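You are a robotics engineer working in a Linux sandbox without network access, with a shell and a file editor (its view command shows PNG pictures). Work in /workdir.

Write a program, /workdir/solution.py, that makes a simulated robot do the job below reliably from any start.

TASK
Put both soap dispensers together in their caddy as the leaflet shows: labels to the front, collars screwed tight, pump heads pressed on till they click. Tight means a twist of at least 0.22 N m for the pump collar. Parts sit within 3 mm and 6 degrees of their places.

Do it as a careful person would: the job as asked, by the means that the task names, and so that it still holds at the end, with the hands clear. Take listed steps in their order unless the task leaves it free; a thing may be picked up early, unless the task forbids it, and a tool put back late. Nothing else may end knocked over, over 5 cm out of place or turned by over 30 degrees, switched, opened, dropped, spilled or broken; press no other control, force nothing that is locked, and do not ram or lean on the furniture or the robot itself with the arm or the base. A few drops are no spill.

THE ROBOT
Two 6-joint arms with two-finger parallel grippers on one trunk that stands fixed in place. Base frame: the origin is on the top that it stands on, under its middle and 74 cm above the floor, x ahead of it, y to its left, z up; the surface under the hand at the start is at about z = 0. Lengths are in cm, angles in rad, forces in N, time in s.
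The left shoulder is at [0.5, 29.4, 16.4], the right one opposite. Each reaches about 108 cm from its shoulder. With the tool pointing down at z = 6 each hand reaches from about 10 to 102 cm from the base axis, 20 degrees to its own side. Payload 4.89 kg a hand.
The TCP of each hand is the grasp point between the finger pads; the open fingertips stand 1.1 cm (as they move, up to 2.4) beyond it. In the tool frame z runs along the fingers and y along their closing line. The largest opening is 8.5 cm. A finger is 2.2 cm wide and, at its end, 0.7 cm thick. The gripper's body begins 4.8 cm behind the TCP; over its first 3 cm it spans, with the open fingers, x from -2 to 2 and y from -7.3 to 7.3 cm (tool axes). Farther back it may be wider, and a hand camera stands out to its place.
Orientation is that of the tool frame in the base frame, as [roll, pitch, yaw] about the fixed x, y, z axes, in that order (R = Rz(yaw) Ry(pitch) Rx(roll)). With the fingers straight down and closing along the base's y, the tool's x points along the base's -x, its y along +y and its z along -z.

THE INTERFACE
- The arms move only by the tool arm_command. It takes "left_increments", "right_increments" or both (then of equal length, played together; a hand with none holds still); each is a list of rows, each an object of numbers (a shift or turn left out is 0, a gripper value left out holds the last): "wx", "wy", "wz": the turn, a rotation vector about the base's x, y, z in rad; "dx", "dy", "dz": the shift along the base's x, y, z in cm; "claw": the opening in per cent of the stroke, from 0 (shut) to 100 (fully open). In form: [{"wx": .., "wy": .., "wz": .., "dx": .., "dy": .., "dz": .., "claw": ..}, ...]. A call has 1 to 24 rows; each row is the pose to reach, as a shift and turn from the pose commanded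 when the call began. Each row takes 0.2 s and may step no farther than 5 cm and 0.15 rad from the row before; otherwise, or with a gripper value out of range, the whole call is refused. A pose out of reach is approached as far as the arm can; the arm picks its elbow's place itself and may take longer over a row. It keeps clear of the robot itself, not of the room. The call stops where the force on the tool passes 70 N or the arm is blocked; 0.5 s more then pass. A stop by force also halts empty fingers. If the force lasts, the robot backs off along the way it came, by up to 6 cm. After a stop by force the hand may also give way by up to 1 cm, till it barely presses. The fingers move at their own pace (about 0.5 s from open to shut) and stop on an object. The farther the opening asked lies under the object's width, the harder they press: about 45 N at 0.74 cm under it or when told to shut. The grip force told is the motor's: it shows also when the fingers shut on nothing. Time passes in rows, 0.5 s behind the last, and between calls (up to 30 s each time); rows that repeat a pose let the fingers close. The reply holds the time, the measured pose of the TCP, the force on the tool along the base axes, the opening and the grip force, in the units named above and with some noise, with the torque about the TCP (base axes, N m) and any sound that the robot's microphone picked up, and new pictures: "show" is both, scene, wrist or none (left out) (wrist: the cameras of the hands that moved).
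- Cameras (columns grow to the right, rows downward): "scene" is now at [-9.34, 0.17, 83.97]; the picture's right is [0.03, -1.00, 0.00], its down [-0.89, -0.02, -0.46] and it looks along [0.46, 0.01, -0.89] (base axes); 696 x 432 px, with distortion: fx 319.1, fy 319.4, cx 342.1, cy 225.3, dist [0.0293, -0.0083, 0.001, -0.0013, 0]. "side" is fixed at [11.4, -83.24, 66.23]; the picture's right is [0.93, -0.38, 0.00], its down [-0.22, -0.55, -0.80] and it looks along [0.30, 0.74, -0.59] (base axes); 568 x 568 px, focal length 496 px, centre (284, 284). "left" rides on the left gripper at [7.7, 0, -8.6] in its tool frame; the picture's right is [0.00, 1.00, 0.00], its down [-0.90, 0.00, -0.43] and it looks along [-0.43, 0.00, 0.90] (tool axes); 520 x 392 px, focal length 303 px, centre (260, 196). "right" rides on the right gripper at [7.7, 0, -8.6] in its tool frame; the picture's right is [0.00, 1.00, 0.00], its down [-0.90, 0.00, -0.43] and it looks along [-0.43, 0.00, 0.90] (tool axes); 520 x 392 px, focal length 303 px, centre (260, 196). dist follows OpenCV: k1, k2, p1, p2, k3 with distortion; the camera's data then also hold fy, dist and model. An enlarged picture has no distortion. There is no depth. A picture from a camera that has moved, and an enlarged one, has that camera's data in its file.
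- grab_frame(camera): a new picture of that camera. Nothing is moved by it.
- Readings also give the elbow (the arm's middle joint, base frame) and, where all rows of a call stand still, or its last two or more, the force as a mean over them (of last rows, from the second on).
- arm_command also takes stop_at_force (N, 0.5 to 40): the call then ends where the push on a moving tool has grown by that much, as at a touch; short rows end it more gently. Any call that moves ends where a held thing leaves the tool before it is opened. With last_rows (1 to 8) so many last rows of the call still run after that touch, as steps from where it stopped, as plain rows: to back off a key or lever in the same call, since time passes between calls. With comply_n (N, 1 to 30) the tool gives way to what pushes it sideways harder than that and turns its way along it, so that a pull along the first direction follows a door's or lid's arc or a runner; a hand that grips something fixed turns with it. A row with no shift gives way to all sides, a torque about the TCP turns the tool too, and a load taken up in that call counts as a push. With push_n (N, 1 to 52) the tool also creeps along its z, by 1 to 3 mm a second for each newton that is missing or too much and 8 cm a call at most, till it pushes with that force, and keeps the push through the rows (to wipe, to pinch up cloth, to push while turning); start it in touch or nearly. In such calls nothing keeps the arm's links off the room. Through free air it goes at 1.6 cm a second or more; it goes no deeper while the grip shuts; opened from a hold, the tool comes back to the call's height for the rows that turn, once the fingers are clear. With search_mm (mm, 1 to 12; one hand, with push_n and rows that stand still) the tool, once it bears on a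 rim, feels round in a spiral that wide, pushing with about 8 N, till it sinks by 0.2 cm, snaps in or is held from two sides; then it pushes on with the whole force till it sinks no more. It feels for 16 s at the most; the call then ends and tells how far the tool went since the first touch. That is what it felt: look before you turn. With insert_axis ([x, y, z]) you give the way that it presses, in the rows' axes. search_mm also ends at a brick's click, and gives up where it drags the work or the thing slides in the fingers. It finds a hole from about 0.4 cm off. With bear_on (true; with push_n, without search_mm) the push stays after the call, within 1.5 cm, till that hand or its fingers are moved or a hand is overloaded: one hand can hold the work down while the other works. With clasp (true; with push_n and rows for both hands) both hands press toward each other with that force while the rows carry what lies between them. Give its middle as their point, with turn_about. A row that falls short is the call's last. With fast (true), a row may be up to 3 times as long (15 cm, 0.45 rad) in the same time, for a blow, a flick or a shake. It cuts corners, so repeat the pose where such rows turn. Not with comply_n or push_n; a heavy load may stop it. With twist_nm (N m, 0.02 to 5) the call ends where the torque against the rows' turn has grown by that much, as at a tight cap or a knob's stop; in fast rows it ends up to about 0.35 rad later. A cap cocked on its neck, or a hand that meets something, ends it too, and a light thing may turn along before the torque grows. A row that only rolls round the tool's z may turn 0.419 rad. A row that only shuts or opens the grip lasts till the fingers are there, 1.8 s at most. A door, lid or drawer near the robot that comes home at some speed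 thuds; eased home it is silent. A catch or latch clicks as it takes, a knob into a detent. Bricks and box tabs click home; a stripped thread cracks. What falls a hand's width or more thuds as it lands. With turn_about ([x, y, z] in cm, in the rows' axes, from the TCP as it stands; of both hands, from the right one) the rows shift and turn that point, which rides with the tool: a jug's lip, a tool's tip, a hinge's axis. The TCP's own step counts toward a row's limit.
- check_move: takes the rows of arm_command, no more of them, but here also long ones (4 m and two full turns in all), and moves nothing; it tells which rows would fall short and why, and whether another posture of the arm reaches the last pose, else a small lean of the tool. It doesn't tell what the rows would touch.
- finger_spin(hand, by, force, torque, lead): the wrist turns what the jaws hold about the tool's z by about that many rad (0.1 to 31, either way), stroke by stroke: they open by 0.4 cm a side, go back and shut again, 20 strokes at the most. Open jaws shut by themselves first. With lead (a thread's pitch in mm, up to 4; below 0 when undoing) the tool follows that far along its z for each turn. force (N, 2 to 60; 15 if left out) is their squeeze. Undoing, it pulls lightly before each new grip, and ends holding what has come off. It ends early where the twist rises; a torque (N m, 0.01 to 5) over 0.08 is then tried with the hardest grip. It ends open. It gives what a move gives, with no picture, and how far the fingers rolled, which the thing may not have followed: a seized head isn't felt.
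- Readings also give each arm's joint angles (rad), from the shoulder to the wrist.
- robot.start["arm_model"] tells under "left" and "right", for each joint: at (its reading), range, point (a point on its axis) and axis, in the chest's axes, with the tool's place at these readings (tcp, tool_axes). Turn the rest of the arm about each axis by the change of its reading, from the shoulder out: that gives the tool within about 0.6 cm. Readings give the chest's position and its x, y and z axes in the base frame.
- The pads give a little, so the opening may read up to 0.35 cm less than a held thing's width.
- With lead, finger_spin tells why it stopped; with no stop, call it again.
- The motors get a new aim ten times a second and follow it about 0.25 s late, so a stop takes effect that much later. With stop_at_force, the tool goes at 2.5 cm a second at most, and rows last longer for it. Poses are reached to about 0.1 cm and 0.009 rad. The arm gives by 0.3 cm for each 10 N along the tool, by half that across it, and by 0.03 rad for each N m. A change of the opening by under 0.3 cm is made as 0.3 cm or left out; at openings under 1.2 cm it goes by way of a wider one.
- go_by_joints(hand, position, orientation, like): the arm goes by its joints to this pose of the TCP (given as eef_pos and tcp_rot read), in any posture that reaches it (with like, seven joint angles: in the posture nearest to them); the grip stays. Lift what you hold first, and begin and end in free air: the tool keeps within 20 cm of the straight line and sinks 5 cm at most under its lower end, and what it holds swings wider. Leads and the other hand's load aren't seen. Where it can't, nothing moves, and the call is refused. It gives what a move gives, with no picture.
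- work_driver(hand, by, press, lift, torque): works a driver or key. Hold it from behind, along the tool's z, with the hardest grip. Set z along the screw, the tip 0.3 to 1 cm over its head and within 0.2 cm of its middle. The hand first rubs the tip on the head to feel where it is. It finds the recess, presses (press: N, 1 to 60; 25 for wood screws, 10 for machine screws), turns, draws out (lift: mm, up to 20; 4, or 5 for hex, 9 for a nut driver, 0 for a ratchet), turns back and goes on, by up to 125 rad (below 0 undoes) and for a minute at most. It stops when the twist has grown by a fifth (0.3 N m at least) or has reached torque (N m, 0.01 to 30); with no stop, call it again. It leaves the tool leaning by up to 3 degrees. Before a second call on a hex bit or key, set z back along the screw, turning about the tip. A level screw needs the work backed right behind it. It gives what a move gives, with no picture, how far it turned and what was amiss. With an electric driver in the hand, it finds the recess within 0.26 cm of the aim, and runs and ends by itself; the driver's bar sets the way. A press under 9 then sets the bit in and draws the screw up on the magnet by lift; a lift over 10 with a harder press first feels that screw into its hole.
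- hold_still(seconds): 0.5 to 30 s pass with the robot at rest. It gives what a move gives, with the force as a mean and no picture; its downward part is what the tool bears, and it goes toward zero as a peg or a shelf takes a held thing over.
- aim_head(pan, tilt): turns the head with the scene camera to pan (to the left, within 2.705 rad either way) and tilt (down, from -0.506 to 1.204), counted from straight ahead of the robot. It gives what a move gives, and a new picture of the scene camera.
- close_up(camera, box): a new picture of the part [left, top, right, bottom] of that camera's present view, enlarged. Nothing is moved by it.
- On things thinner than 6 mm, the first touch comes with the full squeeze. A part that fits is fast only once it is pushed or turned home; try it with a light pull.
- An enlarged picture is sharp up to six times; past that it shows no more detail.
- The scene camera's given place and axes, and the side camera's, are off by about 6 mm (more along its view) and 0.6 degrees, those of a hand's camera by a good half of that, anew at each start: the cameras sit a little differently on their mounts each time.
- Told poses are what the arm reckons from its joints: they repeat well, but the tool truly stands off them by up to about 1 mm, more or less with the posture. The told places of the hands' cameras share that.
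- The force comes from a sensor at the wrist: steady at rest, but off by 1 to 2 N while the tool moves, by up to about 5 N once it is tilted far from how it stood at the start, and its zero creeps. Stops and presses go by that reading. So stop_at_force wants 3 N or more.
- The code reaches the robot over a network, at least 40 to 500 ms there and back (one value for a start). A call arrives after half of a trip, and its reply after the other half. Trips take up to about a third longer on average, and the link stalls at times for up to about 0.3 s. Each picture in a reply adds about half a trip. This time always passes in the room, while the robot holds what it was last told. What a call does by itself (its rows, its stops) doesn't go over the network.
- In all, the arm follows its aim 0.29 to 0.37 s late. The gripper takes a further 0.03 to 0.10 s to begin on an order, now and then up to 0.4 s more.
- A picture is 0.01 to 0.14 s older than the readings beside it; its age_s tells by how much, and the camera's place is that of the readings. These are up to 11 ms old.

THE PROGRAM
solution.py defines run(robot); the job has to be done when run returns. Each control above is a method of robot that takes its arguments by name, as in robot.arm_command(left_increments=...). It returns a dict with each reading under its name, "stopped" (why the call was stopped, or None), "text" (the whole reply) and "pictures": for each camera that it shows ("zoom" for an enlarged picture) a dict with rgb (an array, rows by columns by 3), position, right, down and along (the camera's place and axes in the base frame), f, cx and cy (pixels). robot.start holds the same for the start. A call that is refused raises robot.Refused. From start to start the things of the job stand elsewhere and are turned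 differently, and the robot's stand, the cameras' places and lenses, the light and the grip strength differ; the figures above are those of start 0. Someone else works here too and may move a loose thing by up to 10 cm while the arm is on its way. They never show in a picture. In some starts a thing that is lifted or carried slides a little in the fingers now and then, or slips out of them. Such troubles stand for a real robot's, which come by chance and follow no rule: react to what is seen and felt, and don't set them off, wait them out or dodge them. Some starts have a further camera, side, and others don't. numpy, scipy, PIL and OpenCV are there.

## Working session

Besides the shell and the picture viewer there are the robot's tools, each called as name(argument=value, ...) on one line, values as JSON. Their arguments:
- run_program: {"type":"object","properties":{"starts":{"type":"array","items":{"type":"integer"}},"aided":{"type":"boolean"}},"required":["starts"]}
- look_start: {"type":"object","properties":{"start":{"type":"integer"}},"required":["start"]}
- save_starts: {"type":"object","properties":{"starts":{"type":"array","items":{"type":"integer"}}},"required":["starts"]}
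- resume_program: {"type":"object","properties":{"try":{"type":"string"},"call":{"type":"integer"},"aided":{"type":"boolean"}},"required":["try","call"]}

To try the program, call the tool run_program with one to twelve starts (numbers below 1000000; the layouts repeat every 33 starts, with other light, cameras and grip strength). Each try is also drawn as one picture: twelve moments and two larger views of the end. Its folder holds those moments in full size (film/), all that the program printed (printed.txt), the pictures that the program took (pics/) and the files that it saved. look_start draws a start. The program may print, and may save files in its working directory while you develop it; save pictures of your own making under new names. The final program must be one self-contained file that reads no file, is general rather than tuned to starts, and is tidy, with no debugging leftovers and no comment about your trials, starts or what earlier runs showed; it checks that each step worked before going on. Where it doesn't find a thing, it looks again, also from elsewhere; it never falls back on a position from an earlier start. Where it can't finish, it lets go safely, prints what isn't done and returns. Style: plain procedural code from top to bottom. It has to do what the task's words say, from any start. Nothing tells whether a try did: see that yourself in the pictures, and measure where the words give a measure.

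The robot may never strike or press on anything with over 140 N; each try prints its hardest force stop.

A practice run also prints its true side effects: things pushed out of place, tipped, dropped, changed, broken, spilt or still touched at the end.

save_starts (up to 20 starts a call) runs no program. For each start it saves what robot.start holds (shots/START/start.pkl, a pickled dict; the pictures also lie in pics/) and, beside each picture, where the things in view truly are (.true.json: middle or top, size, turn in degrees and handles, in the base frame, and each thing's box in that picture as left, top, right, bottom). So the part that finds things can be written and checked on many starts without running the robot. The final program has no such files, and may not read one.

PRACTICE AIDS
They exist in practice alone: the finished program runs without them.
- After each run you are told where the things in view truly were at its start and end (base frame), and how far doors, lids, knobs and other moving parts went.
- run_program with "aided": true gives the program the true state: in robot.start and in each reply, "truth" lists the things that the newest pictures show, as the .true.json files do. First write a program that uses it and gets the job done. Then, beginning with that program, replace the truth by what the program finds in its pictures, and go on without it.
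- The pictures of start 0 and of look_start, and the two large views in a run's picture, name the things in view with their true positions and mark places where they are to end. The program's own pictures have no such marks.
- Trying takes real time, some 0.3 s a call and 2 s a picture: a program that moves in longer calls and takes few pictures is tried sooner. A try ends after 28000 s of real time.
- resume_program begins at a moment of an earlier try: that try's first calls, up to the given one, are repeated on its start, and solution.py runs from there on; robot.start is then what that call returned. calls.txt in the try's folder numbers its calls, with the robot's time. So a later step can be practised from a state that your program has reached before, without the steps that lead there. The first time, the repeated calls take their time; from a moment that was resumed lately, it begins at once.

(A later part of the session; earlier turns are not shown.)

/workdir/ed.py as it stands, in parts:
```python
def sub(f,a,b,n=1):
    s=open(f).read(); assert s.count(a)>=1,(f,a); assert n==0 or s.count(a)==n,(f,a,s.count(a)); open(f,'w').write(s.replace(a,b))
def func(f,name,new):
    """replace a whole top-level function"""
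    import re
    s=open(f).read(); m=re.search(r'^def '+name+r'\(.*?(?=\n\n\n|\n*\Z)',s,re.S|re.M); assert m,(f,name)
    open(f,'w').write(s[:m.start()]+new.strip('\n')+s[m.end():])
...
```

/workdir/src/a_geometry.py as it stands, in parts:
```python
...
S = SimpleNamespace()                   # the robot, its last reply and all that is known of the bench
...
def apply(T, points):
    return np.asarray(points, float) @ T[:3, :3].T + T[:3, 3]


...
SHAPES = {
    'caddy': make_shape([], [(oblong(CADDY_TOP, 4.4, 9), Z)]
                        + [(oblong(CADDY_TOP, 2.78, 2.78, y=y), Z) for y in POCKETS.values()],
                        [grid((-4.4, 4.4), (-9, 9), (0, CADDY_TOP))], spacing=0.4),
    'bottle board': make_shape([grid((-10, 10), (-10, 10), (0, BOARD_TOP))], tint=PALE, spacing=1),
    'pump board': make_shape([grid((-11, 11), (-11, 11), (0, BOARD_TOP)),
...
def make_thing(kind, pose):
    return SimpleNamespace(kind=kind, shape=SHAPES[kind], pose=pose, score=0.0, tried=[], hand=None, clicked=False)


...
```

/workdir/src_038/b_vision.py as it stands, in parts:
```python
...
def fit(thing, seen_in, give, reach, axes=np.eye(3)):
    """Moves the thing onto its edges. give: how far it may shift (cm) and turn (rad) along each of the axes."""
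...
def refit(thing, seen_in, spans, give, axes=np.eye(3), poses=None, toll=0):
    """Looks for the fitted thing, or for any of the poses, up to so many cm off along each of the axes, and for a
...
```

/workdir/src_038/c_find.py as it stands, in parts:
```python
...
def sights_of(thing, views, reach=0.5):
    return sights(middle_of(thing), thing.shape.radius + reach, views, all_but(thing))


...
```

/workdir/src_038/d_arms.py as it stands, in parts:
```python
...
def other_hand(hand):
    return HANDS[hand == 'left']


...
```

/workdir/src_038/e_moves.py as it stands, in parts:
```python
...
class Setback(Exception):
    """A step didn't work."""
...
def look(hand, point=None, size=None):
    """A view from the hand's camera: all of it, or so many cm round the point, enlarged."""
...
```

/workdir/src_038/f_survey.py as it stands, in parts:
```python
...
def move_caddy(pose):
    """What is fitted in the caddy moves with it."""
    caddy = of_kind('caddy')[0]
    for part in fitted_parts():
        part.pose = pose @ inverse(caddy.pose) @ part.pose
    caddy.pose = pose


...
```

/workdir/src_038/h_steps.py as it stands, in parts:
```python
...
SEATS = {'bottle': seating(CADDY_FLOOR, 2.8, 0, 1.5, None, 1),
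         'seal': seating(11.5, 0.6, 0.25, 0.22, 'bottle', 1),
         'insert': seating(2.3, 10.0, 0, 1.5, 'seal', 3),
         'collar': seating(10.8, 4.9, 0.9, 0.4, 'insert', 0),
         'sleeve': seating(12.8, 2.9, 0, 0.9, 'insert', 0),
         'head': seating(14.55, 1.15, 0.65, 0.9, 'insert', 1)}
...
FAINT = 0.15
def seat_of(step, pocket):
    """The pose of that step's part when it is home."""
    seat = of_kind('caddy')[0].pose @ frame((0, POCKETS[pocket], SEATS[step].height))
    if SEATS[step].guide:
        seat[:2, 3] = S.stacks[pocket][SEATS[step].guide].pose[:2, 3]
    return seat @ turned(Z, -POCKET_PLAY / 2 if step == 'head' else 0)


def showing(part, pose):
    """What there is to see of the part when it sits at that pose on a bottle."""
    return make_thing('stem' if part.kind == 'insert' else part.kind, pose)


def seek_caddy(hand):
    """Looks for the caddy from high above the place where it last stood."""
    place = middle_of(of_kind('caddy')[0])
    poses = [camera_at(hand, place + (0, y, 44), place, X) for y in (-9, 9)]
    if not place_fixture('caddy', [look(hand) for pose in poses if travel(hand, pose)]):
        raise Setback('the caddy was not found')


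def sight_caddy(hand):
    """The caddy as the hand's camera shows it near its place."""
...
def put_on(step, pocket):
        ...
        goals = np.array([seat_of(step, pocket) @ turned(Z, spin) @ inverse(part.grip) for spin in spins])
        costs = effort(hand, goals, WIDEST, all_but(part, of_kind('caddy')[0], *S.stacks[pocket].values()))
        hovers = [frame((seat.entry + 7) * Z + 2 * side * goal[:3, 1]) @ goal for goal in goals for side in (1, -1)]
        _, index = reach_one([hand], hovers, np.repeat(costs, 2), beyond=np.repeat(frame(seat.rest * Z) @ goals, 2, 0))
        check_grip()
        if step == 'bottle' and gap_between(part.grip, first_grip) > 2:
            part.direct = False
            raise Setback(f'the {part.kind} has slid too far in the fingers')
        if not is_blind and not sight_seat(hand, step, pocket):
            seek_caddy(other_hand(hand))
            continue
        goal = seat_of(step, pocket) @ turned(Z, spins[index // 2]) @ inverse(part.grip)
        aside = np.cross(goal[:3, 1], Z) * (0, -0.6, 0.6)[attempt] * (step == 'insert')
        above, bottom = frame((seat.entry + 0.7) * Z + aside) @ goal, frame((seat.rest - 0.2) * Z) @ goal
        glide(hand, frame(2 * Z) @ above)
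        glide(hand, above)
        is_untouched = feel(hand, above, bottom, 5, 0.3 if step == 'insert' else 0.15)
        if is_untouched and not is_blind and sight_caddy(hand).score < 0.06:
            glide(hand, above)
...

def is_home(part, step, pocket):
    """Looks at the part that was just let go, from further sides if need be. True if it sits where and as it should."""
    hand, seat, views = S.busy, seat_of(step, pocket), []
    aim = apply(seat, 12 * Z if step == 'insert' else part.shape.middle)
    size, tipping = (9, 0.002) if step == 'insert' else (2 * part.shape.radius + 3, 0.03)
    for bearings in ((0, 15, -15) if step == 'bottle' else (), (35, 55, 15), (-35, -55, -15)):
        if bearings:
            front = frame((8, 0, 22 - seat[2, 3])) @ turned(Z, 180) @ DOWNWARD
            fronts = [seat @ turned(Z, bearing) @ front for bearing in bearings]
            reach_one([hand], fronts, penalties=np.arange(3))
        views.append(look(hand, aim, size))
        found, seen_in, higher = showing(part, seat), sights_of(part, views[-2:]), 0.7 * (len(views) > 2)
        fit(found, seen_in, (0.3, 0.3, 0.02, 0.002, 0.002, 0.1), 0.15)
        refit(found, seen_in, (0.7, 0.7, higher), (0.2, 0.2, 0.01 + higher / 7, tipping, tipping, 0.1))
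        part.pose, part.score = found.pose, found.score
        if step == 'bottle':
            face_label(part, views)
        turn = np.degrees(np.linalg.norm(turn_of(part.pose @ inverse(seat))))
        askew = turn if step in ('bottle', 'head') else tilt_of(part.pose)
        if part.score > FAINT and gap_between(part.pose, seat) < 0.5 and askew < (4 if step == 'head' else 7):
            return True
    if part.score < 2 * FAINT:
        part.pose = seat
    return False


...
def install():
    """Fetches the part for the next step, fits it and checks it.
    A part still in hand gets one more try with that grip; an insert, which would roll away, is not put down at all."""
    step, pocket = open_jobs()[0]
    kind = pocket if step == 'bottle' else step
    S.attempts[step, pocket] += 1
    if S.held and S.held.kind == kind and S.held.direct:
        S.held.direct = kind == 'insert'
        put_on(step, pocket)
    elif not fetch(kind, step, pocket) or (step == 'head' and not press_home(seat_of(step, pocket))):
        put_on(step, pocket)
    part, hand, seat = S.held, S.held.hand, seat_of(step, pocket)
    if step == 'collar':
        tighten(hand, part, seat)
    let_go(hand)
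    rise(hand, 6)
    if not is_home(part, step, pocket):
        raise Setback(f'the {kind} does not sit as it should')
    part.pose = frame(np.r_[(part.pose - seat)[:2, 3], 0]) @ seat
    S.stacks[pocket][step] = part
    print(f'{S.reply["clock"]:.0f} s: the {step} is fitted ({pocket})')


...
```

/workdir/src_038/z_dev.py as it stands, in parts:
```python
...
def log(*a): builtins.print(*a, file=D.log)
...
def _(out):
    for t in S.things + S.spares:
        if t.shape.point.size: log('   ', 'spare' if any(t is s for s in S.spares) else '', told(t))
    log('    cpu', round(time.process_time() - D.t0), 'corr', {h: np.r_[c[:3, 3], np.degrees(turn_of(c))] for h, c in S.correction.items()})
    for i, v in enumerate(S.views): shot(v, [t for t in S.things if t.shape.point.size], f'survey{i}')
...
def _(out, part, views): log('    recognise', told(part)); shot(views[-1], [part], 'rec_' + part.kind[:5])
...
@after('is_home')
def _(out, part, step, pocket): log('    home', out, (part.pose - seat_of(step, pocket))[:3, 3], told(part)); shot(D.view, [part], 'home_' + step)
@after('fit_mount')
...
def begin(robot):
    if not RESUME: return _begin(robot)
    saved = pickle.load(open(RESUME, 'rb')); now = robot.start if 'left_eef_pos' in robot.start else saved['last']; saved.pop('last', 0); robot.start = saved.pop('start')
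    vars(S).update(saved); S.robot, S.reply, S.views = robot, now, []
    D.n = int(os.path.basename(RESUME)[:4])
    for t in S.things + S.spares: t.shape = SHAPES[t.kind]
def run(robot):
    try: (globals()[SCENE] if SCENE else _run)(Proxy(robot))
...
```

```bash
cd /workdir; grep -n "" runs/039_start503/log.txt | awk -F: '1' | sed -n '/collar.*green/,$p' | grep -v "overview" | cut -c1-230 | head -110
```

```text
408:===== install [('collar', 'green bottle')] call 364 cpu 326 real 1663
409:366 683s L park<travel<hover_over<grasp n13  p[39.98 46.02 42.03] tilt0 yaw-0 gap8.53 g0 F[ 0.1  0.1 -0.4]  
410:368 687s R travel<hover_over<grasp<fetch n12  p[ 27.98 -22.97   9.61] tilt0 yaw40 gap4.91 g0 F[0.7 0.  0.1]  
411:    plan 2 right cost-0.0 gap4.9 directTrue nearFalse p[ 28.   -22.94   3.62] z[-0. -0. -1.] y[-0.65  0.76 -0.  ]
412:369 R close_up look<grasp<fetch<install
413:    recognise collar 0.53 at[ 27.99 -22.98   1.  ] tilt0.0 yaw9 err[-0.01  0.02 -0.  ] truetilt0 dyaw-171
414:371 689s R travel<hover_over<grasp<fetch n2  p[ 27.95 -22.97   9.62] tilt0 yaw40 gap4.91 g0 F[ 0.5 -0.2  0.1]  
415:    plan 2 right cost-1.3 gap4.9 directTrue nearTrue p[ 27.99 -22.98   3.62] z[-0. -0. -1.] y[-0.63  0.78 -0.  ]
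416:372 692s R feel<grasp<fetch<install n14 {'stop_at_force': 8} p[ 28.04 -22.96   3.59] tilt0 yaw39 gap4.91 g0 F[0.7 0.  0.1]  
417:373 693s R set_gap<take_hold<grasp<fetch n1  p[ 28.04 -22.96   3.58] tilt0 yaw39 gap3.53 g24 F[0.6 0.2 0.3]  
418:374 694s R glide<rise<lift<fetch n1  p[ 28.05 -22.97   4.65] tilt0 yaw39 gap3.53 g23 F[ 0.7 -0.3 -0.2]  
419:375 696s R glide<lift<fetch<install n2  p[ 28.   -22.97   8.65] tilt0 yaw39 gap3.53 g23 F[ 0.5 -0.2 -0.4]  
420:377 699s R travel<reach_one<put_on<install n12  p[38.91  4.08 25.24] tilt0 yaw63 gap3.53 g23 F[ 0.8 -0.4 -0.3]  
421:378 R close_up look<check_grip<put_on<install
422:    grip [0.05 0.02 2.59] axis [ 0.01  0.   -1.  ] collar 0.50 at[38.87  4.04 22.65] tilt0.3 yaw33 err[-0.04  0.04 -0.05] truetilt0 dyaw-170
423:379 R close_up look<sight_caddy<sight_seat<put_on
424:    caddy [0.03 0.01] caddy 0.49 at[35.6   9.23  0.  ] tilt0.0 yaw-162 err[ 0.   -0.07  0.  ] truetilt0 dyaw-0
425:380 R close_up look<sight_seat<put_on<install
426:    seat None [0.49, 0.14] caddy 0.25 at[35.6   9.23  0.  ] tilt0.0 yaw-162 err[ 0.   -0.07  0.  ] truetilt0 dyaw-0
427:## 699 s: the insert no longer shows on its seat
428:381 R close_up look<check_grip<set_down<fetch
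429:    grip [0.05 0.02 2.6 ] axis [ 0.01  0.   -1.  ] collar 0.48 at[38.87  4.04 22.64] tilt0.4 yaw33 err[ 0.06  0.04 -0.06] truetilt0 dyaw-170
430:383 704s R travel<reach_one<set_down<fetch n8  p[24.03  6.    5.91] tilt0 yaw60 gap3.53 g23 F[ 0.9 -0.3 -0.1]  
431:384 708s R feel<set_down<fetch<install n15 {'stop_at_force': 4} p[24.1   6.07  2.58] tilt0 yaw60 gap3.53 g23 F[ 0.8 -0.7  3.1]  
432:385 709s R set_gap<let_go<set_down<fetch n1  p[24.11  6.08  2.46] tilt0 yaw60 gap4.77 g0 F[ 1.  -0.1  0.2]  
433:386 710s R glide<set_down<fetch<install n3  p[24.1   6.05  8.5 ] tilt0 yaw60 gap4.77 g0 F[ 0.  -0.4 -0.4]  
434:388 713s R travel<hover_over<grasp<fetch n8  p[37.13  4.98 21.32] tilt0 yaw48 gap2.16 g0 F[ 0.6 -0.2  0.2]  
435:    plan 4 right cost-1.0 gap2.2 directTrue nearFalse p[37.09  4.92 15.31] z[-0.  0. -1.] y[-0.74  0.67  0.  ]
436:390 716s R travel<reach_one<inspect<grasp n9  p[27.41 -2.9  27.77] tilt24 yaw-3 gap8.53 g0 F[ 0.8 -0.4  0.4]  
437:391 R close_up look<inspect<grasp<fetch
438:393 720s R park<travel<reach_one<inspect n14  p[ 39.95 -46.    42.05] tilt0 yaw-0 gap8.53 g0 F[ 0.9  0.2 -0.1]  
439:395 723s L travel<reach_one<inspect<grasp n9  p[40.4  19.32 25.97] tilt46 yaw-17 gap8.53 g0 F[ 0.7 -0.8  1.4]  
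440:396 L close_up look<inspect<grasp<fetch
441:    recognise insert 0.18 at[37.08  4.82  2.3 ] tilt0.0 yaw-164 err[-0.02 -0.18  0.  ] truetilt0 dyaw4
442:## 723 s: the insert is not where it was seen
479:     pump board 0.20 at[ 36.09 -15.11   0.  ] tilt0.0 yaw180
480:     caddy 0.25 at[35.64  9.22  0.  ] tilt0.0 yaw-162 err[ 0.04 -0.08  0.  ] truetilt0 dyaw-0
481:     bottle board 0.75 at[33.65 32.33 -0.  ] tilt0.0 yaw177
482:     leaflet 0.34 at[57.07  9.97  0.  ] tilt0.0 yaw180 err[ 0.08 -0.03 -0.05] truetilt0 dyaw-0
483:     basket 0.20 at[ 36.79 -45.2   -0.  ] tilt0.0 yaw178 err[-0.21  0.3  -0.05] truetilt0 dyaw-2
484:     green bottle 0.43 at[37.14  4.84  0.8 ] tilt0.0 yaw-162 err[ 0.04 -0.16 -0.05] truetilt0 dyaw-0
485:     amber bottle 0.48 at[34.32 13.56  0.8 ] tilt0.0 yaw-162 err[ 0.12 -0.14 -0.05] truetilt0 dyaw3
486:     seal 0.61 at[34.3  13.52 11.5 ] tilt0.0 yaw-162 err[ 0.1  -0.18  0.  ] truetilt0 dyaw94
487:     seal 0.63 at[37.13  4.9  11.5 ] tilt0.0 yaw-162 err[ 0.03 -0.    0.  ] truetilt0 dyaw134
488:     collar 0.49 at[34.18 13.66 10.8 ] tilt0.0 yaw-162 err[-0.02 -0.04  0.  ] truetilt0 dyaw13
489:     insert 0.52 at[34.23 13.48  2.3 ] tilt0.0 yaw-162 err[ 0.03 -0.22  0.  ] truetilt0 dyaw14
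490:     head 0.34 at[ 36.1  -10.48   1.  ] tilt0.0 yaw180 err[0.07 0.03 0.  ] truetilt0 dyaw-0
491:     collar 0.43 at[24.1   5.97  0.  ] tilt0.0 yaw2 err[ 0.   -0.03  0.  ] truetilt0 dyaw161
492:     head 0.26 at[ 36.04 -19.51   1.  ] tilt0.0 yaw179 err[0.02 0.01 0.  ] truetilt0 dyaw-1
493:     sleeve 0.25 at[ 50.77 -14.3   -0.  ] tilt0.0 yaw-1 err[ 0.07  0.   -0.  ] truetilt0 dyaw-110
494:     sleeve 0.18 at[39.63 -8.99  1.  ] tilt0.0 yaw-0 err[ 0.13  0.01 -0.  ] truetilt0 dyaw-89
495:     insert 0.13 at[ 43.6  -10.63   1.4 ] tilt0.0 yaw180 err[  6.49 -15.63  -0.9 ] truetilt0 dyaw-12
496:    spare insert 0.13 at[ 43.57 -19.63   1.4 ] tilt0.0 yaw180 err[  6.47 -24.63  -0.9 ] truetilt0 dyaw-12
497:    cpu 448 corr {'left': array([-0.34, -0.23,  0.55,  0.22,  0.42, -0.11]), 'right': array([ 0.01, -0.02,  0.7 , -0.11,  0.07, -0.07])}
498:453 802s L travel<hover_over<grasp<fetch n8  p[ 43.68 -10.66  20.39] tilt0 yaw-15 gap2.12 g0 F[ 0.1  0.1 -0.1]  
499:    plan 4 left cost-0.8 gap2.2 directTrue nearFalse p[ 43.59 -10.63  14.41] z[ 0.  0. -1.] y[0.26 0.97 0.  ]
500:455 804s L travel<reach_one<inspect<grasp n4  p[38.48 -5.53 29.52] tilt14 yaw-1 gap8.53 g0 F[0.4 0.  0.2]  
501:456 L close_up look<inspect<grasp<fetch
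502:458 809s L travel<reach_one<inspect<grasp n16  p[52.95 -7.38 28.34] tilt35 yaw102 gap8.53 g0 F[ 0.3 -0.4  1.1]  
503:459 L close_up look<inspect<grasp<fetch
504:    recognise insert 0.22 at[ 43.6  -10.63   1.4 ] tilt0.0 yaw180 err[  6.49 -15.63  -0.9 ] truetilt0 dyaw-12
505:461 812s L travel<hover_over<grasp<fetch n7  p[ 43.63 -10.62  20.41] tilt0 yaw75 gap2.21 g0 F[0.1 0.1 0.2]  
506:    plan 4 left cost-0.7 gap2.2 directTrue nearFalse p[ 43.59 -10.63  14.41] z[ 0.  0. -1.] y[-0.97  0.26 -0.  ]
507:462 816s L feel<grasp<fetch<install n13 {'stop_at_force': 8} p[ 43.54 -10.67  14.42] tilt0 yaw75 gap2.21 g0 F[ 0.2 -0.2 -0.1]  
508:463 817s L set_gap<take_hold<grasp<fetch n1  p[ 43.54 -10.67  14.41] tilt0 yaw75 gap0.00 g24 F[ 0.2 -0.3 -0.4]  
509:## 817 s: the fingers missed the insert
510:464 818s L set_gap<let_go<back_off n1  p[ 43.54 -10.67  14.41] tilt0 yaw75 gap1.20 g0 F[ 0.1 -0.2 -0.3]  
511:465 820s L back_off n3  p[ 43.54 -10.67  20.37] tilt0 yaw75 gap1.20 g0 F[-0.3  0.1 -0.9]  
512:467 823s L travel<reach_one<inspect<grasp n12  p[38.48 -5.52 29.49] tilt14 yaw-1 gap8.53 g0 F[ 0.3  0.2 -0.5]  
513:468 L close_up look<inspect<grasp<fetch
514:470 828s L travel<reach_one<inspect<grasp n16  p[52.98 -7.36 28.35] tilt35 yaw102 gap8.53 g0 F[-0.1 -0.7  0.7]  
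515:471 L close_up look<inspect<grasp<fetch
516:    recognise insert 0.03 at[ 43.5  -10.64   2.3 ] tilt0.0 yaw-179 err[  6.4  -15.64   0.  ] truetilt0 dyaw-11
517:## 828 s: the insert is not where it was seen
518:GIVEN UP
519:cpu 456
```

```bash
cd /workdir; grep -n "stem" src/a_geometry.py; sed -n '/^SHAPES/,/^}/p' src/a_geometry.py | head -90; grep -h "^    seat" runs/03[0-9]_*/log.txt | grep " insert " | sed 's/.*seat \(True\|None\|False\) \[\([^]]*\)\].*/\2/' | awk '{print $2}' | sort -n | head -30 | tr '\n' ' '
```

```text
194:    'stem': make_shape(STEM, spacing=0.1),
SHAPES = {
    'caddy': make_shape([], [(oblong(CADDY_TOP, 4.4, 9), Z)]
                        + [(oblong(CADDY_TOP, 2.78, 2.78, y=y), Z) for y in POCKETS.values()],
                        [grid((-4.4, 4.4), (-9, 9), (0, CADDY_TOP))], spacing=0.4),
    'bottle board': make_shape([grid((-10, 10), (-10, 10), (0, BOARD_TOP))], tint=PALE, spacing=1),
    'pump board': make_shape([grid((-11, 11), (-11, 11), (0, BOARD_TOP)),
                              grid((-8.95, -6.05), (-7.1, 7.1), (10.6, 11.4))],
                             plain=[grid((-8.5, -6.5), (-1.5, 1.5), (BOARD_TOP, 10.6))] + PEGS, tint=PALE, spacing=1),
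    'leaflet': make_shape([[(x - back, y, z) for x, z in ((9.65, 0), (-3.8, 26.5))
                            for y in (-21, 21) for back in (0, 0.4)]],
                          plain=[[(x, y, z) for x, z in ((9.2, 0), (-9.65, 0), (-4.2, 26.2)) for y in (-21, 21)]],
                          tint=GREY, spacing=1.5),
    'basket': make_shape([lathe((0, 3.5, 15, 10.5), (6.5, 4, 16, 11.5), sides=16)], tint=(0.8, 0, 1.2), spacing=1.5),
    'amber bottle': make_shape(BOTTLE, MOUTH, bend=180, tint=AMBER, tint_aloft=AMBER, spacing=0.4),
    'green bottle': make_shape(BOTTLE, MOUTH, bend=180, tint=GREEN, tint_aloft=GREEN, spacing=0.4),
    'label': make_shape([grid((2.69, 2.7), (-1.75, 1.75), (4.25, 7.75))], tint=PAPER, tint_aloft=PAPER),
    'seal': make_shape([lathe((0.63, 1.39), (0.8, 1.39)), lathe((0, 1.05), (0.63, 1.05))],
                       bore_lines(0.8, 0.775, 0.07), bore=0.775, tint=GREY, tint_aloft=PALE),
    'insert': make_shape([*STEM, lathe((10, 1.3), (10.14, 1.3)), lathe((6.3, 0.33), (6.97, 0.75), (10, 0.75), sides=24),
                          lathe((0, 0.265), (6.3, 0.265), sides=16)], tint=WHITE, faint_below=6.3),
    'stem': make_shape(STEM, spacing=0.1),
    'collar': make_shape([lathe((0, 1.75), (2, 1.74))], [(ring(2, 0.425), Z), (ring(0, 1.45), -Z)], tint=AMBER),
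    'sleeve': make_shape([lathe((0, 0.717), (0.04, 0.757), (1.16, 0.757), (1.2, 0.717))],
                         bore_lines(1.2, 0.42, 0.09), bore=0.42, tint=(GREY, SHADE), spacing=0.1),
    'head': make_shape([lathe((1.2, 1.3), (2, 1.3), (2.2, 1.1)), lathe((0, 0.8), (1.2, 0.8)), NOZZLE,
                        lathe((1.12, 0.22), (1.4, 0.22), sides=12) + 3.55 * X],
                       [(ring(2.2, 1.1), Z)], bend=180, tint=DARK, tint_aloft=BLACK),
    'arm base': make_shape([], plain=[lathe((0, 7.6), (2, 7.6), sides=16), lathe((0, 6.1), (22.5, 6.1), sides=16)]),
    'mast': make_shape([], plain=[grid((-11, 9), (-5.3, 5.3), (0, 13)),
                                  np.r_[ring(10, 3, sides=8), ring(80, 3, sides=8) - 12.5 * X],
                                  grid((-22, -1), (-11, 11), (72, 95))]),
    'walls': make_shape([], plain=[grid((-99, 99), (90, 130), (0, 150)), grid((38, 80), (-99, 130), (0, 150)),
                                   [(x, y, z) for x, z in ((17, 74), (17, 150), (40, 150), (40, 62))
                                    for y in (-99, 130)]]),
    'unknown': make_shape([], plain=[grid((14, 70), (-15, 70), (0, 15)), grid((50, 70), (-40, 45), (0, 27))]),
}
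0.11 0.13 0.13 0.14 0.15 0.22 0.22 0.22 0.23 0.23 0.23 0.24 0.25 0.26 0.26 0.27 0.28 0.29 0.29 0.29 0.29 0.29 0.29 0.3 0.31 0.32 0.32 0.33 0.33 0.33 
```

```bash
cd /workdir; grep -n "^STEM" -A2 src/a_geometry.py; python sh.py v/a.png 4 390 294 runs/039_start503/d/0380* runs/039_start503/d/0396*  $(ls runs/039_start503/d/*home_insert*) runs/039_start503/d/*seat_collar* runs/039_start503/d/0459* runs/039_start503/d/0471*; ls runs/039_start503/d/ | grep -E "home_ins|seat_col"; grep -E "^    seat" runs/0[23][0-9]_*/log.txt | grep -E "seat None" | cut -c1-120
```

```text
171:STEM = [lathe((10.14, 0.385), (13.29, 0.385), (13.4, 0.285), sides=24)]
172-NOZZLE = lathe((1, 0.12, 0.29, 0.39), (3.94, 0.12, 0.29, 0.39), sides=12)[:, ::-1] + 1.65 * Z
173-MOUTH = [(ring(11.3, 1.4), Z), (ring(11.3, 1.1), Z)]
0307_home_insert.jpg
0333_home_insert.jpg
0347_seat_collar.jpg
0380_seat_collar.jpg
runs/039_start503/log.txt:    seat None [0.49, 0.14] caddy 0.25 at[35.6   9.23  0.  ] tilt0.0 yaw-162 err[ 0.   -0.07  0
```

View /workdir/v/a.png

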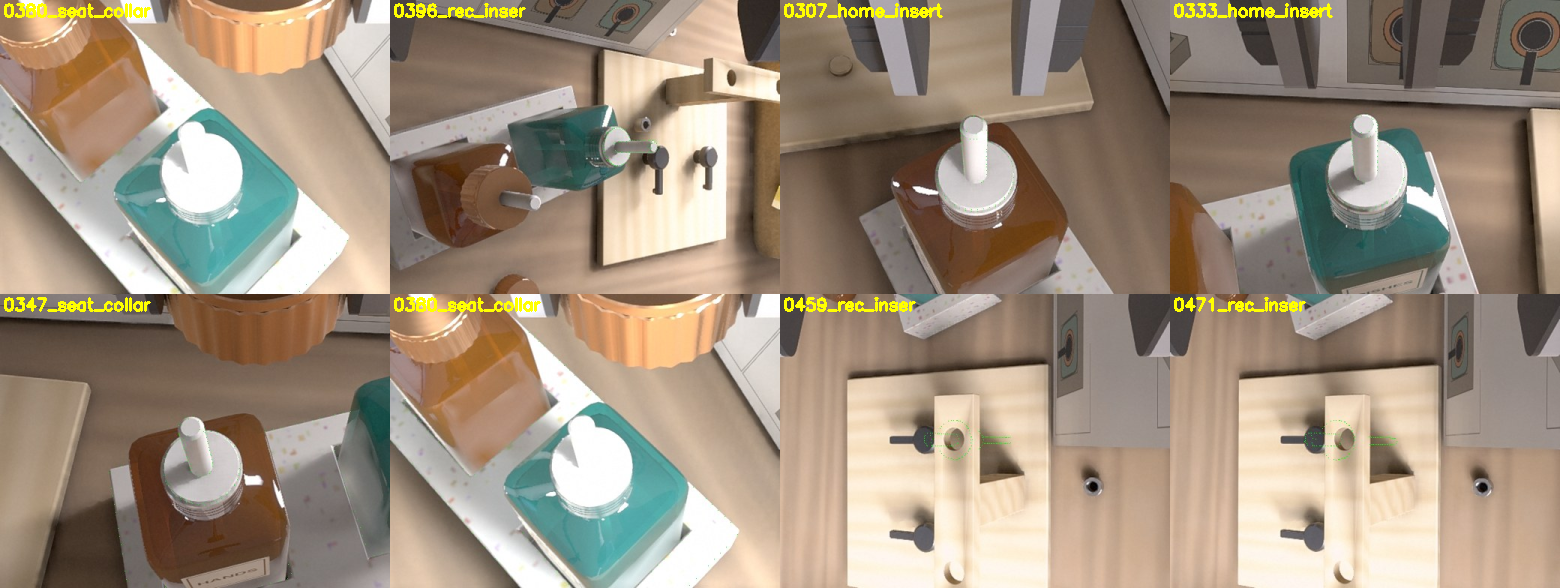

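```bash
cd /workdir; python - <<'E'
from ed import *
func(H,'sight_seat','''
def vouch_for(hand, step, pocket):
    """Has the free hand look for a fitted part that glare may have hidden. If it is gone, its step is open again."""
    stack = S.stacks[pocket]
    part, pose = stack[step], stack[step].pose
    if not is_home(hand, part, step, pocket):
        if step == list(stack)[-1]:
            del stack[step]
        raise Setback(f'the {part.kind} no longer shows on its seat')
    part.pose, part.vouched = pose, True


def sight_seat(hand, step, pocket):
    """Measures where the caddy and the part that takes the next one stand.
    False if one of them didn't show, so that the hand had to make way for the other to look."""
    found = sight_caddy(hand)
    if found.score < 0.2:
        seek_caddy(other_hand(hand))
        return False
    move_caddy(found.pose)
    if SEATS[step].guide:
        guide = S.stacks[pocket][SEATS[step].guide]
        seen_in = sights_of(guide, [look(hand, apply(guide.pose, (guide.shape.height - 1) * Z), 9)])
        found, give = showing(guide, guide.pose), (0.3, 0.3, 0.01, 0.0005, 0.0005, 0.005)
        fit(found, seen_in, give, 0.1)
        if refit(found, seen_in, (0.5, 0.5, 0), give) > FAINT:
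            guide.pose[:2, 3] = found.pose[:2, 3] + found.pose[:2, 2] * guide.shape.height
        elif not guide.vouched:
            vouch_for(other_hand(hand), SEATS[step].guide, pocket)
            return False
    return True
''')
sub(H,"""        if not is_blind and not sight_seat(hand, step, pocket):
            seek_caddy(other_hand(hand))
            continue""","""        if not is_blind and not sight_seat(hand, step, pocket):
            continue""")
sub(H,'''def is_home(part, step, pocket):
    """Looks at the part that was just let go, from further sides if need be. True if it sits where and as it should."""
    hand, seat, views = S.busy, seat_of(step, pocket), []''','''def is_home(hand, part, step, pocket):
    """Looks at the part on its seat, from further sides if need be. True if it sits where and as it should."""
    seat, views = seat_of(step, pocket), []''')
sub(H,"if step == 'bottle' else (), (35","if step == 'bottle' or hand != S.busy else (), (35")
sub(H,"if not is_home(part, step, pocket):","if not is_home(hand, part, step, pocket):")
sub(A,"""    return SimpleNamespace(kind=kind, shape=SHAPES[kind], pose=pose, score=0.0, tried=[], hand=None, clicked=False)""",
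"""    return SimpleNamespace(kind=kind, shape=SHAPES[kind], pose=pose, score=0.0, tried=[], hand=None, clicked=False,
                           vouched=False)""")
sub(Zz,"def _(out, part, step, pocket): log('    home'","def _(out, hand, part, step, pocket): log('    home'")
sub(Zz,"    for t in S.things + S.spares: t.shape = SHAPES[t.kind]\n","    for t in S.things + S.spares: t.shape = SHAPES[t.kind]; vars(t).setdefault('vouched', False); vars(t).setdefault('hand', None)\n")
E
ls runs/039_start503/st; ./mk.sh runs/039_start503/st/0364.pkl; sed -n '/^def is_home/,/^def fetch/p' src/h_steps.py
```

```text
0000.pkl
0065.pkl
0142.pkl
0181.pkl
0204.pkl
0225.pkl
0307.pkl
0333.pkl
0364.pkl
2067 solution.py
def is_home(hand, part, step, pocket):
    """Looks at the part on its seat, from further sides if need be. True if it sits where and as it should."""
    seat, views = seat_of(step, pocket), []
    aim = apply(seat, 12 * Z if step == 'insert' else part.shape.middle)
    size, tipping = (9, 0.002) if step == 'insert' else (2 * part.shape.radius + 3, 0.03)
    for bearings in ((0, 15, -15) if step == 'bottle' or hand != S.busy else (), (35, 55, 15), (-35, -55, -15)):
        if bearings:
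            front = frame((8, 0, 22 - seat[2, 3])) @ turned(Z, 180) @ DOWNWARD
            fronts = [seat @ turned(Z, bearing) @ front for bearing in bearings]
            reach_one([hand], fronts, penalties=np.arange(3))
        views.append(look(hand, aim, size))
        found, seen_in, higher = showing(part, seat), sights_of(part, views[-2:]), 0.7 * (len(views) > 2)
        fit(found, seen_in, (0.3, 0.3, 0.02, 0.002, 0.002, 0.1), 0.15)
        refit(found, seen_in, (0.7, 0.7, higher), (0.2, 0.2, 0.01 + higher / 7, tipping, tipping, 0.1))
        part.pose, part.score = found.pose, found.score
        if step == 'bottle':
            face_label(part, views)
        turn = np.degrees(np.linalg.norm(turn_of(part.pose @ inverse(seat))))
        askew = turn if step in ('bottle', 'head') else tilt_of(part.pose)
        if part.score > FAINT and gap_between(part.pose, seat) < 0.5 and askew < (4 if step == 'head' else 7):
            return True
    if part.score < 2 * FAINT:
        part.pose = seat
    return False


def fetch(kind, step, pocket):
```

resume_program(try="039_start503", call=364, aided=true)

```text
start 503: the program ran to its end; ended at 967 s after 136 calls; force stops 0; side effects: none; picture: runs/040_start503/film.png
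truly, at the start (base frame, cm): soap caddy middle [35.6, 9.3, 1.8], turned -72.0 degrees; hand soap bottle middle [15.2, 27.6, 2.7], turned -91.0 degrees; neck seal middle [16.9, 13.9, 0.4], turned -179.0 degrees; pump insert middle [43.5, -10.5, 8.1], turned -90.0 degrees; stem sleeve middle [50.7, -14.3, 0.6], turned -161.0 degrees; dish soap bottle middle [20.6, 43.0, 5.7], turned -73.0 degrees; neck seal middle [24.8, 3.1, 0.4], turned 137.0 degrees; pump insert middle [43.5, -19.5, 8.1], turned -90.0 degrees; stem sleeve middle [39.5, -9.0, 1.6], turned 179.0 degrees; pump collar middle [28.0, -7.0, 2.0], turned -90.0 degrees; pump head middle [34.6, -10.5, 2.1], turned -90.0 degrees; pump collar middle [28.0, -23.0, 2.0], turned -90.0 degrees; pump head middle [34.6, -19.5, 2.1], turned -90.0 degrees; leaflet middle [57.0, 10.0, 13.3], turned -90.0 degrees; bottle board middle [33.6, 32.4, 0.7], turned -93.0 degrees; pump board middle [36.0, -15.0, 5.7], turned -90.0 degrees
truly, at the end (base frame, cm): soap caddy middle [35.6, 9.3, 1.8], turned -72.0 degrees; hand soap bottle middle [34.2, 13.7, 6.5], turned -74.0 degrees; neck seal middle [34.2, 13.7, 11.9], turned -165.0 degrees; pump insert middle [34.2, 13.7, 9.0], turned -86.0 degrees; stem sleeve middle [34.2, 13.8, 13.4], turned -134.0 degrees; dish soap bottle middle [37.0, 4.9, 6.5], turned -74.0 degrees; neck seal middle [37.0, 4.9, 11.9], turned 152.0 degrees; pump insert middle [37.0, 4.9, 9.0], turned -80.0 degrees; stem sleeve middle [37.1, 4.8, 13.4], turned -160.0 degrees; pump collar middle [34.2, 13.7, 11.8], turned -84.0 degrees; pump head middle [32.9, 13.3, 15.7], turned -74.0 degrees; pump collar middle [37.0, 4.9, 11.8], turned -86.0 degrees; pump head middle [35.7, 4.4, 15.6],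 turned -71.0 degrees; napkin middle [37.2, -43.3, 2.7], its own corners [[41.1, -43.1, 0.6], [45.0, -49.4, 2.5], [28.7, -56.2, 0.7], [29.4, -31.4, 4.4]], 36% lying open; linen basket middle [37.0, -45.5, 3.3], turned -90.0 degrees; bottle board middle [33.6, 32.4, 0.7], turned -93.0 degrees
```

```bash
cd /workdir; ls -d runs/04*; sed -n 1,50p runs/040*/log.txt | cut -c1-200
```

```text
runs/040_start503
===== install [('collar', 'green bottle')] call 364 cpu 1 real 845
366 683s L park<travel<hover_over<grasp n13  p[40.01 45.99 41.97] tilt0 yaw0 gap8.53 g0 F[ 0.1  0.1 -0.7]  
368 687s R travel<hover_over<grasp<fetch n12  p[ 27.96 -22.96   9.65] tilt0 yaw40 gap4.91 g0 F[ 0.8 -0.1  0.1]  
    plan 2 right cost-0.0 gap4.9 directTrue nearFalse p[ 28.   -22.94   3.62] z[-0. -0. -1.] y[-0.65  0.76 -0.  ]
369 R close_up look<grasp<fetch<install
    recognise collar 0.52 at[ 27.99 -22.98   1.  ] tilt0.0 yaw12 err[-0.01  0.02 -0.  ] truetilt0 dyaw-168
371 689s R travel<hover_over<grasp<fetch n2  p[ 28.06 -22.93   9.66] tilt0 yaw41 gap4.91 g0 F[ 0.5 -0.3  0.2]  
    plan 2 right cost-1.3 gap4.9 directTrue nearTrue p[ 27.99 -22.98   3.62] z[-0. -0. -1.] y[-0.66  0.75 -0.  ]
372 692s R feel<grasp<fetch<install n14 {'stop_at_force': 8} p[ 27.91 -23.03   3.56] tilt0 yaw42 gap4.91 g0 F[0.8 0.2 0.4]  
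373 693s R set_gap<take_hold<grasp<fetch n1  p[ 27.91 -23.02   3.56] tilt0 yaw42 gap3.53 g21 F[0.7 0.2 0.2]  
374 694s R glide<rise<lift<fetch n1  p[ 27.89 -23.01   4.53] tilt0 yaw42 gap3.53 g20 F[ 0.7 -0.4 -0.2]  
375 696s R glide<lift<fetch<install n2  p[ 27.89 -23.02   8.55] tilt0 yaw42 gap3.53 g20 F[ 0.5 -0.1 -0.3]  
377 699s R travel<reach_one<put_on<install n12  p[38.83  3.93 25.24] tilt0 yaw63 gap3.53 g21 F[ 0.6 -0.6 -0.1]  
378 R close_up look<check_grip<put_on<install
    grip [-0.07  0.02  2.56] axis [-0.  0. -1.] collar 0.51 at[38.84  4.01 22.68] tilt0.2 yaw33 err[ 0.04  0.01 -0.02] truetilt0 dyaw-168
379 R close_up look<sight_caddy<sight_seat<put_on
    caddy [ 0.07 -0.01] caddy 0.45 at[35.64  9.21  0.  ] tilt0.0 yaw-162 err[ 0.04 -0.09  0.  ] truetilt0 dyaw-0
380 R close_up look<sight_seat<put_on<install
382 704s R park<travel<reach_one<is_home n15  p[ 39.99 -45.99  42.02] tilt0 yaw-0 gap3.53 g20 F[ 0.9  0.1 -0.1]  
384 708s L travel<reach_one<is_home<vouch_for n14  p[29.49  2.44 22.  ] tilt0 yaw18 gap8.53 g0 F[-0.2  0.2 -0.3]  
385 L close_up look<is_home<vouch_for<sight_seat
    home True [-0.04  0.04 -0.  ] insert 0.40 at[37.08  4.92  2.3 ] tilt0.0 yaw-163 err[-0.02 -0.08  0.  ] truetilt0 dyaw5
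    seat False [0.12, 0.4] caddy 0.25 at[35.64  9.21  0.  ] tilt0.0 yaw-162 err[ 0.04 -0.09  0.  ] truetilt0 dyaw-0 insert 0.40 at[37.12  4.9   2.3 ] tilt0.0 yaw-162 err[ 0.02 -0.1   0.  ] truetilt0 d
387 712s L park<travel<reach_one<put_on n14  p[39.94 46.01 41.99] tilt0 yaw0 gap8.53 g0 F[ 0.3  0.2 -0.8]  
389 716s R travel<reach_one<put_on<install n15  p[38.85  3.92 25.21] tilt0 yaw63 gap3.53 g20 F[ 0.9 -0.4  0.9]  
390 R close_up look<check_grip<put_on<install
    grip [-0.06  0.03  2.56] axis [-0.  0. -1.] collar 0.53 at[38.85  4.   22.65] tilt0.3 yaw33 err[-0.05 -0.   -0.05] truetilt0 dyaw-168
391 R close_up look<sight_caddy<sight_seat<put_on
    caddy [0.01 0.01] caddy 0.46 at[35.64  9.22  0.  ] tilt0.0 yaw-162 err[ 0.04 -0.08  0.  ] truetilt0 dyaw-0
392 R close_up look<sight_seat<put_on<install
    seat True [0.46, 0.13] caddy 0.25 at[35.64  9.22  0.  ] tilt0.0 yaw-162 err[ 0.04 -0.08  0.  ] truetilt0 dyaw-0 insert 0.40 at[37.12  4.91  2.3 ] tilt0.0 yaw-162 err[ 0.02 -0.09  0.  ] truetilt0 d
393 719s R glide<put_on<install n2  p[37.14  4.82 21.07] tilt0 yaw63 gap3.53 g20 F[0.9 0.  0.8]  
394 720s R glide<put_on<install n1  p[37.09  4.84 18.9 ] tilt0 yaw63 gap3.53 g21 F[ 0.7 -0.1  0.3]  
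395 724s R feel<put_on<install n20 {'stop_at_force': 5} p[37.18  4.87 16.33] tilt0 yaw63 gap3.53 g21 F[0.3 0.3 3.9]  
396 728s R feel<put_on<install n14 {'stop_at_force': 5} p[37.07  4.86 14.24] tilt0 yaw63 gap3.53 g21 F[ 0.7 -0.1  1.1] STOP stopped in row 14 (right hand): touch 
397 795s R tighten<install n0 {'by': 25, 'force': 20, 'torque': 0.26, 'lead': 3} p[37.04  4.91 13.48] tilt1 yaw-106 gap5.21 g0 F[0.7 0.1 0.4]  fingers rolled: 18.675 | strokes: 7
398 796s R set_gap<tighten<install n1  p[37.04  4.91 13.48] tilt1 yaw-106 gap4.72 g0 F[0.5 0.1 0.4]  
399 797s R glide<tighten<install n4  p[36.99  4.9  13.64] tilt0 yaw-77 gap4.72 g0 F[ 0.8 -0.1  0.4]  
400 799s R set_gap<tighten<install n1  p[36.99  4.91 13.67] tilt0 yaw-77 gap3.53 g30 F[ 0.6 -0.4  0.7]  
401 804s R tighten<install n20 {'twist_nm': 0.27} p[36.99  4.9  13.66] tilt0 yaw-91 gap3.53 g30 F[0.7 0.1 0.4]  
402 825s R tighten<install n0 {'by': 25, 'force': 20, 'torque': 0.26, 'lead': 3} p[36.98  4.94 13.72] tilt0 yaw72 gap5.31 g0 F[1.  0.  0.9] STOP the twist at the wrist rose to the torque asked for fin
403 827s R set_gap<tighten<install n1  p[36.98  4.94 13.71] tilt0 yaw72 gap4.72 g0 F[ 1.  -0.1  0.6]  
404 828s R glide<tighten<install n4  p[37.12  4.86 13.6 ] tilt0 yaw42 gap4.72 g0 F[0.9 0.  0.3]  
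405 830s R set_gap<tighten<install n1  p[37.11  4.87 13.62] tilt0 yaw42 gap3.57 g30 F[0.7 0.1 0.7]  
406 832s R tighten<install n20 {'twist_nm': 0.27} p[37.03  4.86 13.61] tilt0 yaw39 gap3.57 g30 F[0.1 0.  0.5] STOP stopped in row 8 (right hand): the torque grew by the amount asked 
407 833s R set_gap<let_go<install n1  p[37.03  4.86 13.61] tilt0 yaw39 gap4.77 g0 F[0.6 0.  0.5]  
408 835s R glide<rise<install n3  p[37.03  4.87 19.64] tilt0 yaw39 gap4.77 g0 F[ 1.  -0.2  0.5]  
409 R close_up look<is_home<install
    home True [-0.13  0.02 -0.  ] collar 0.47 at[36.99  4.93 10.8 ] tilt0.0 yaw-160 err[-0.01  0.03  0.  ] truetilt0 dyaw17
## 835 s: the collar is fitted (green bottle)
```

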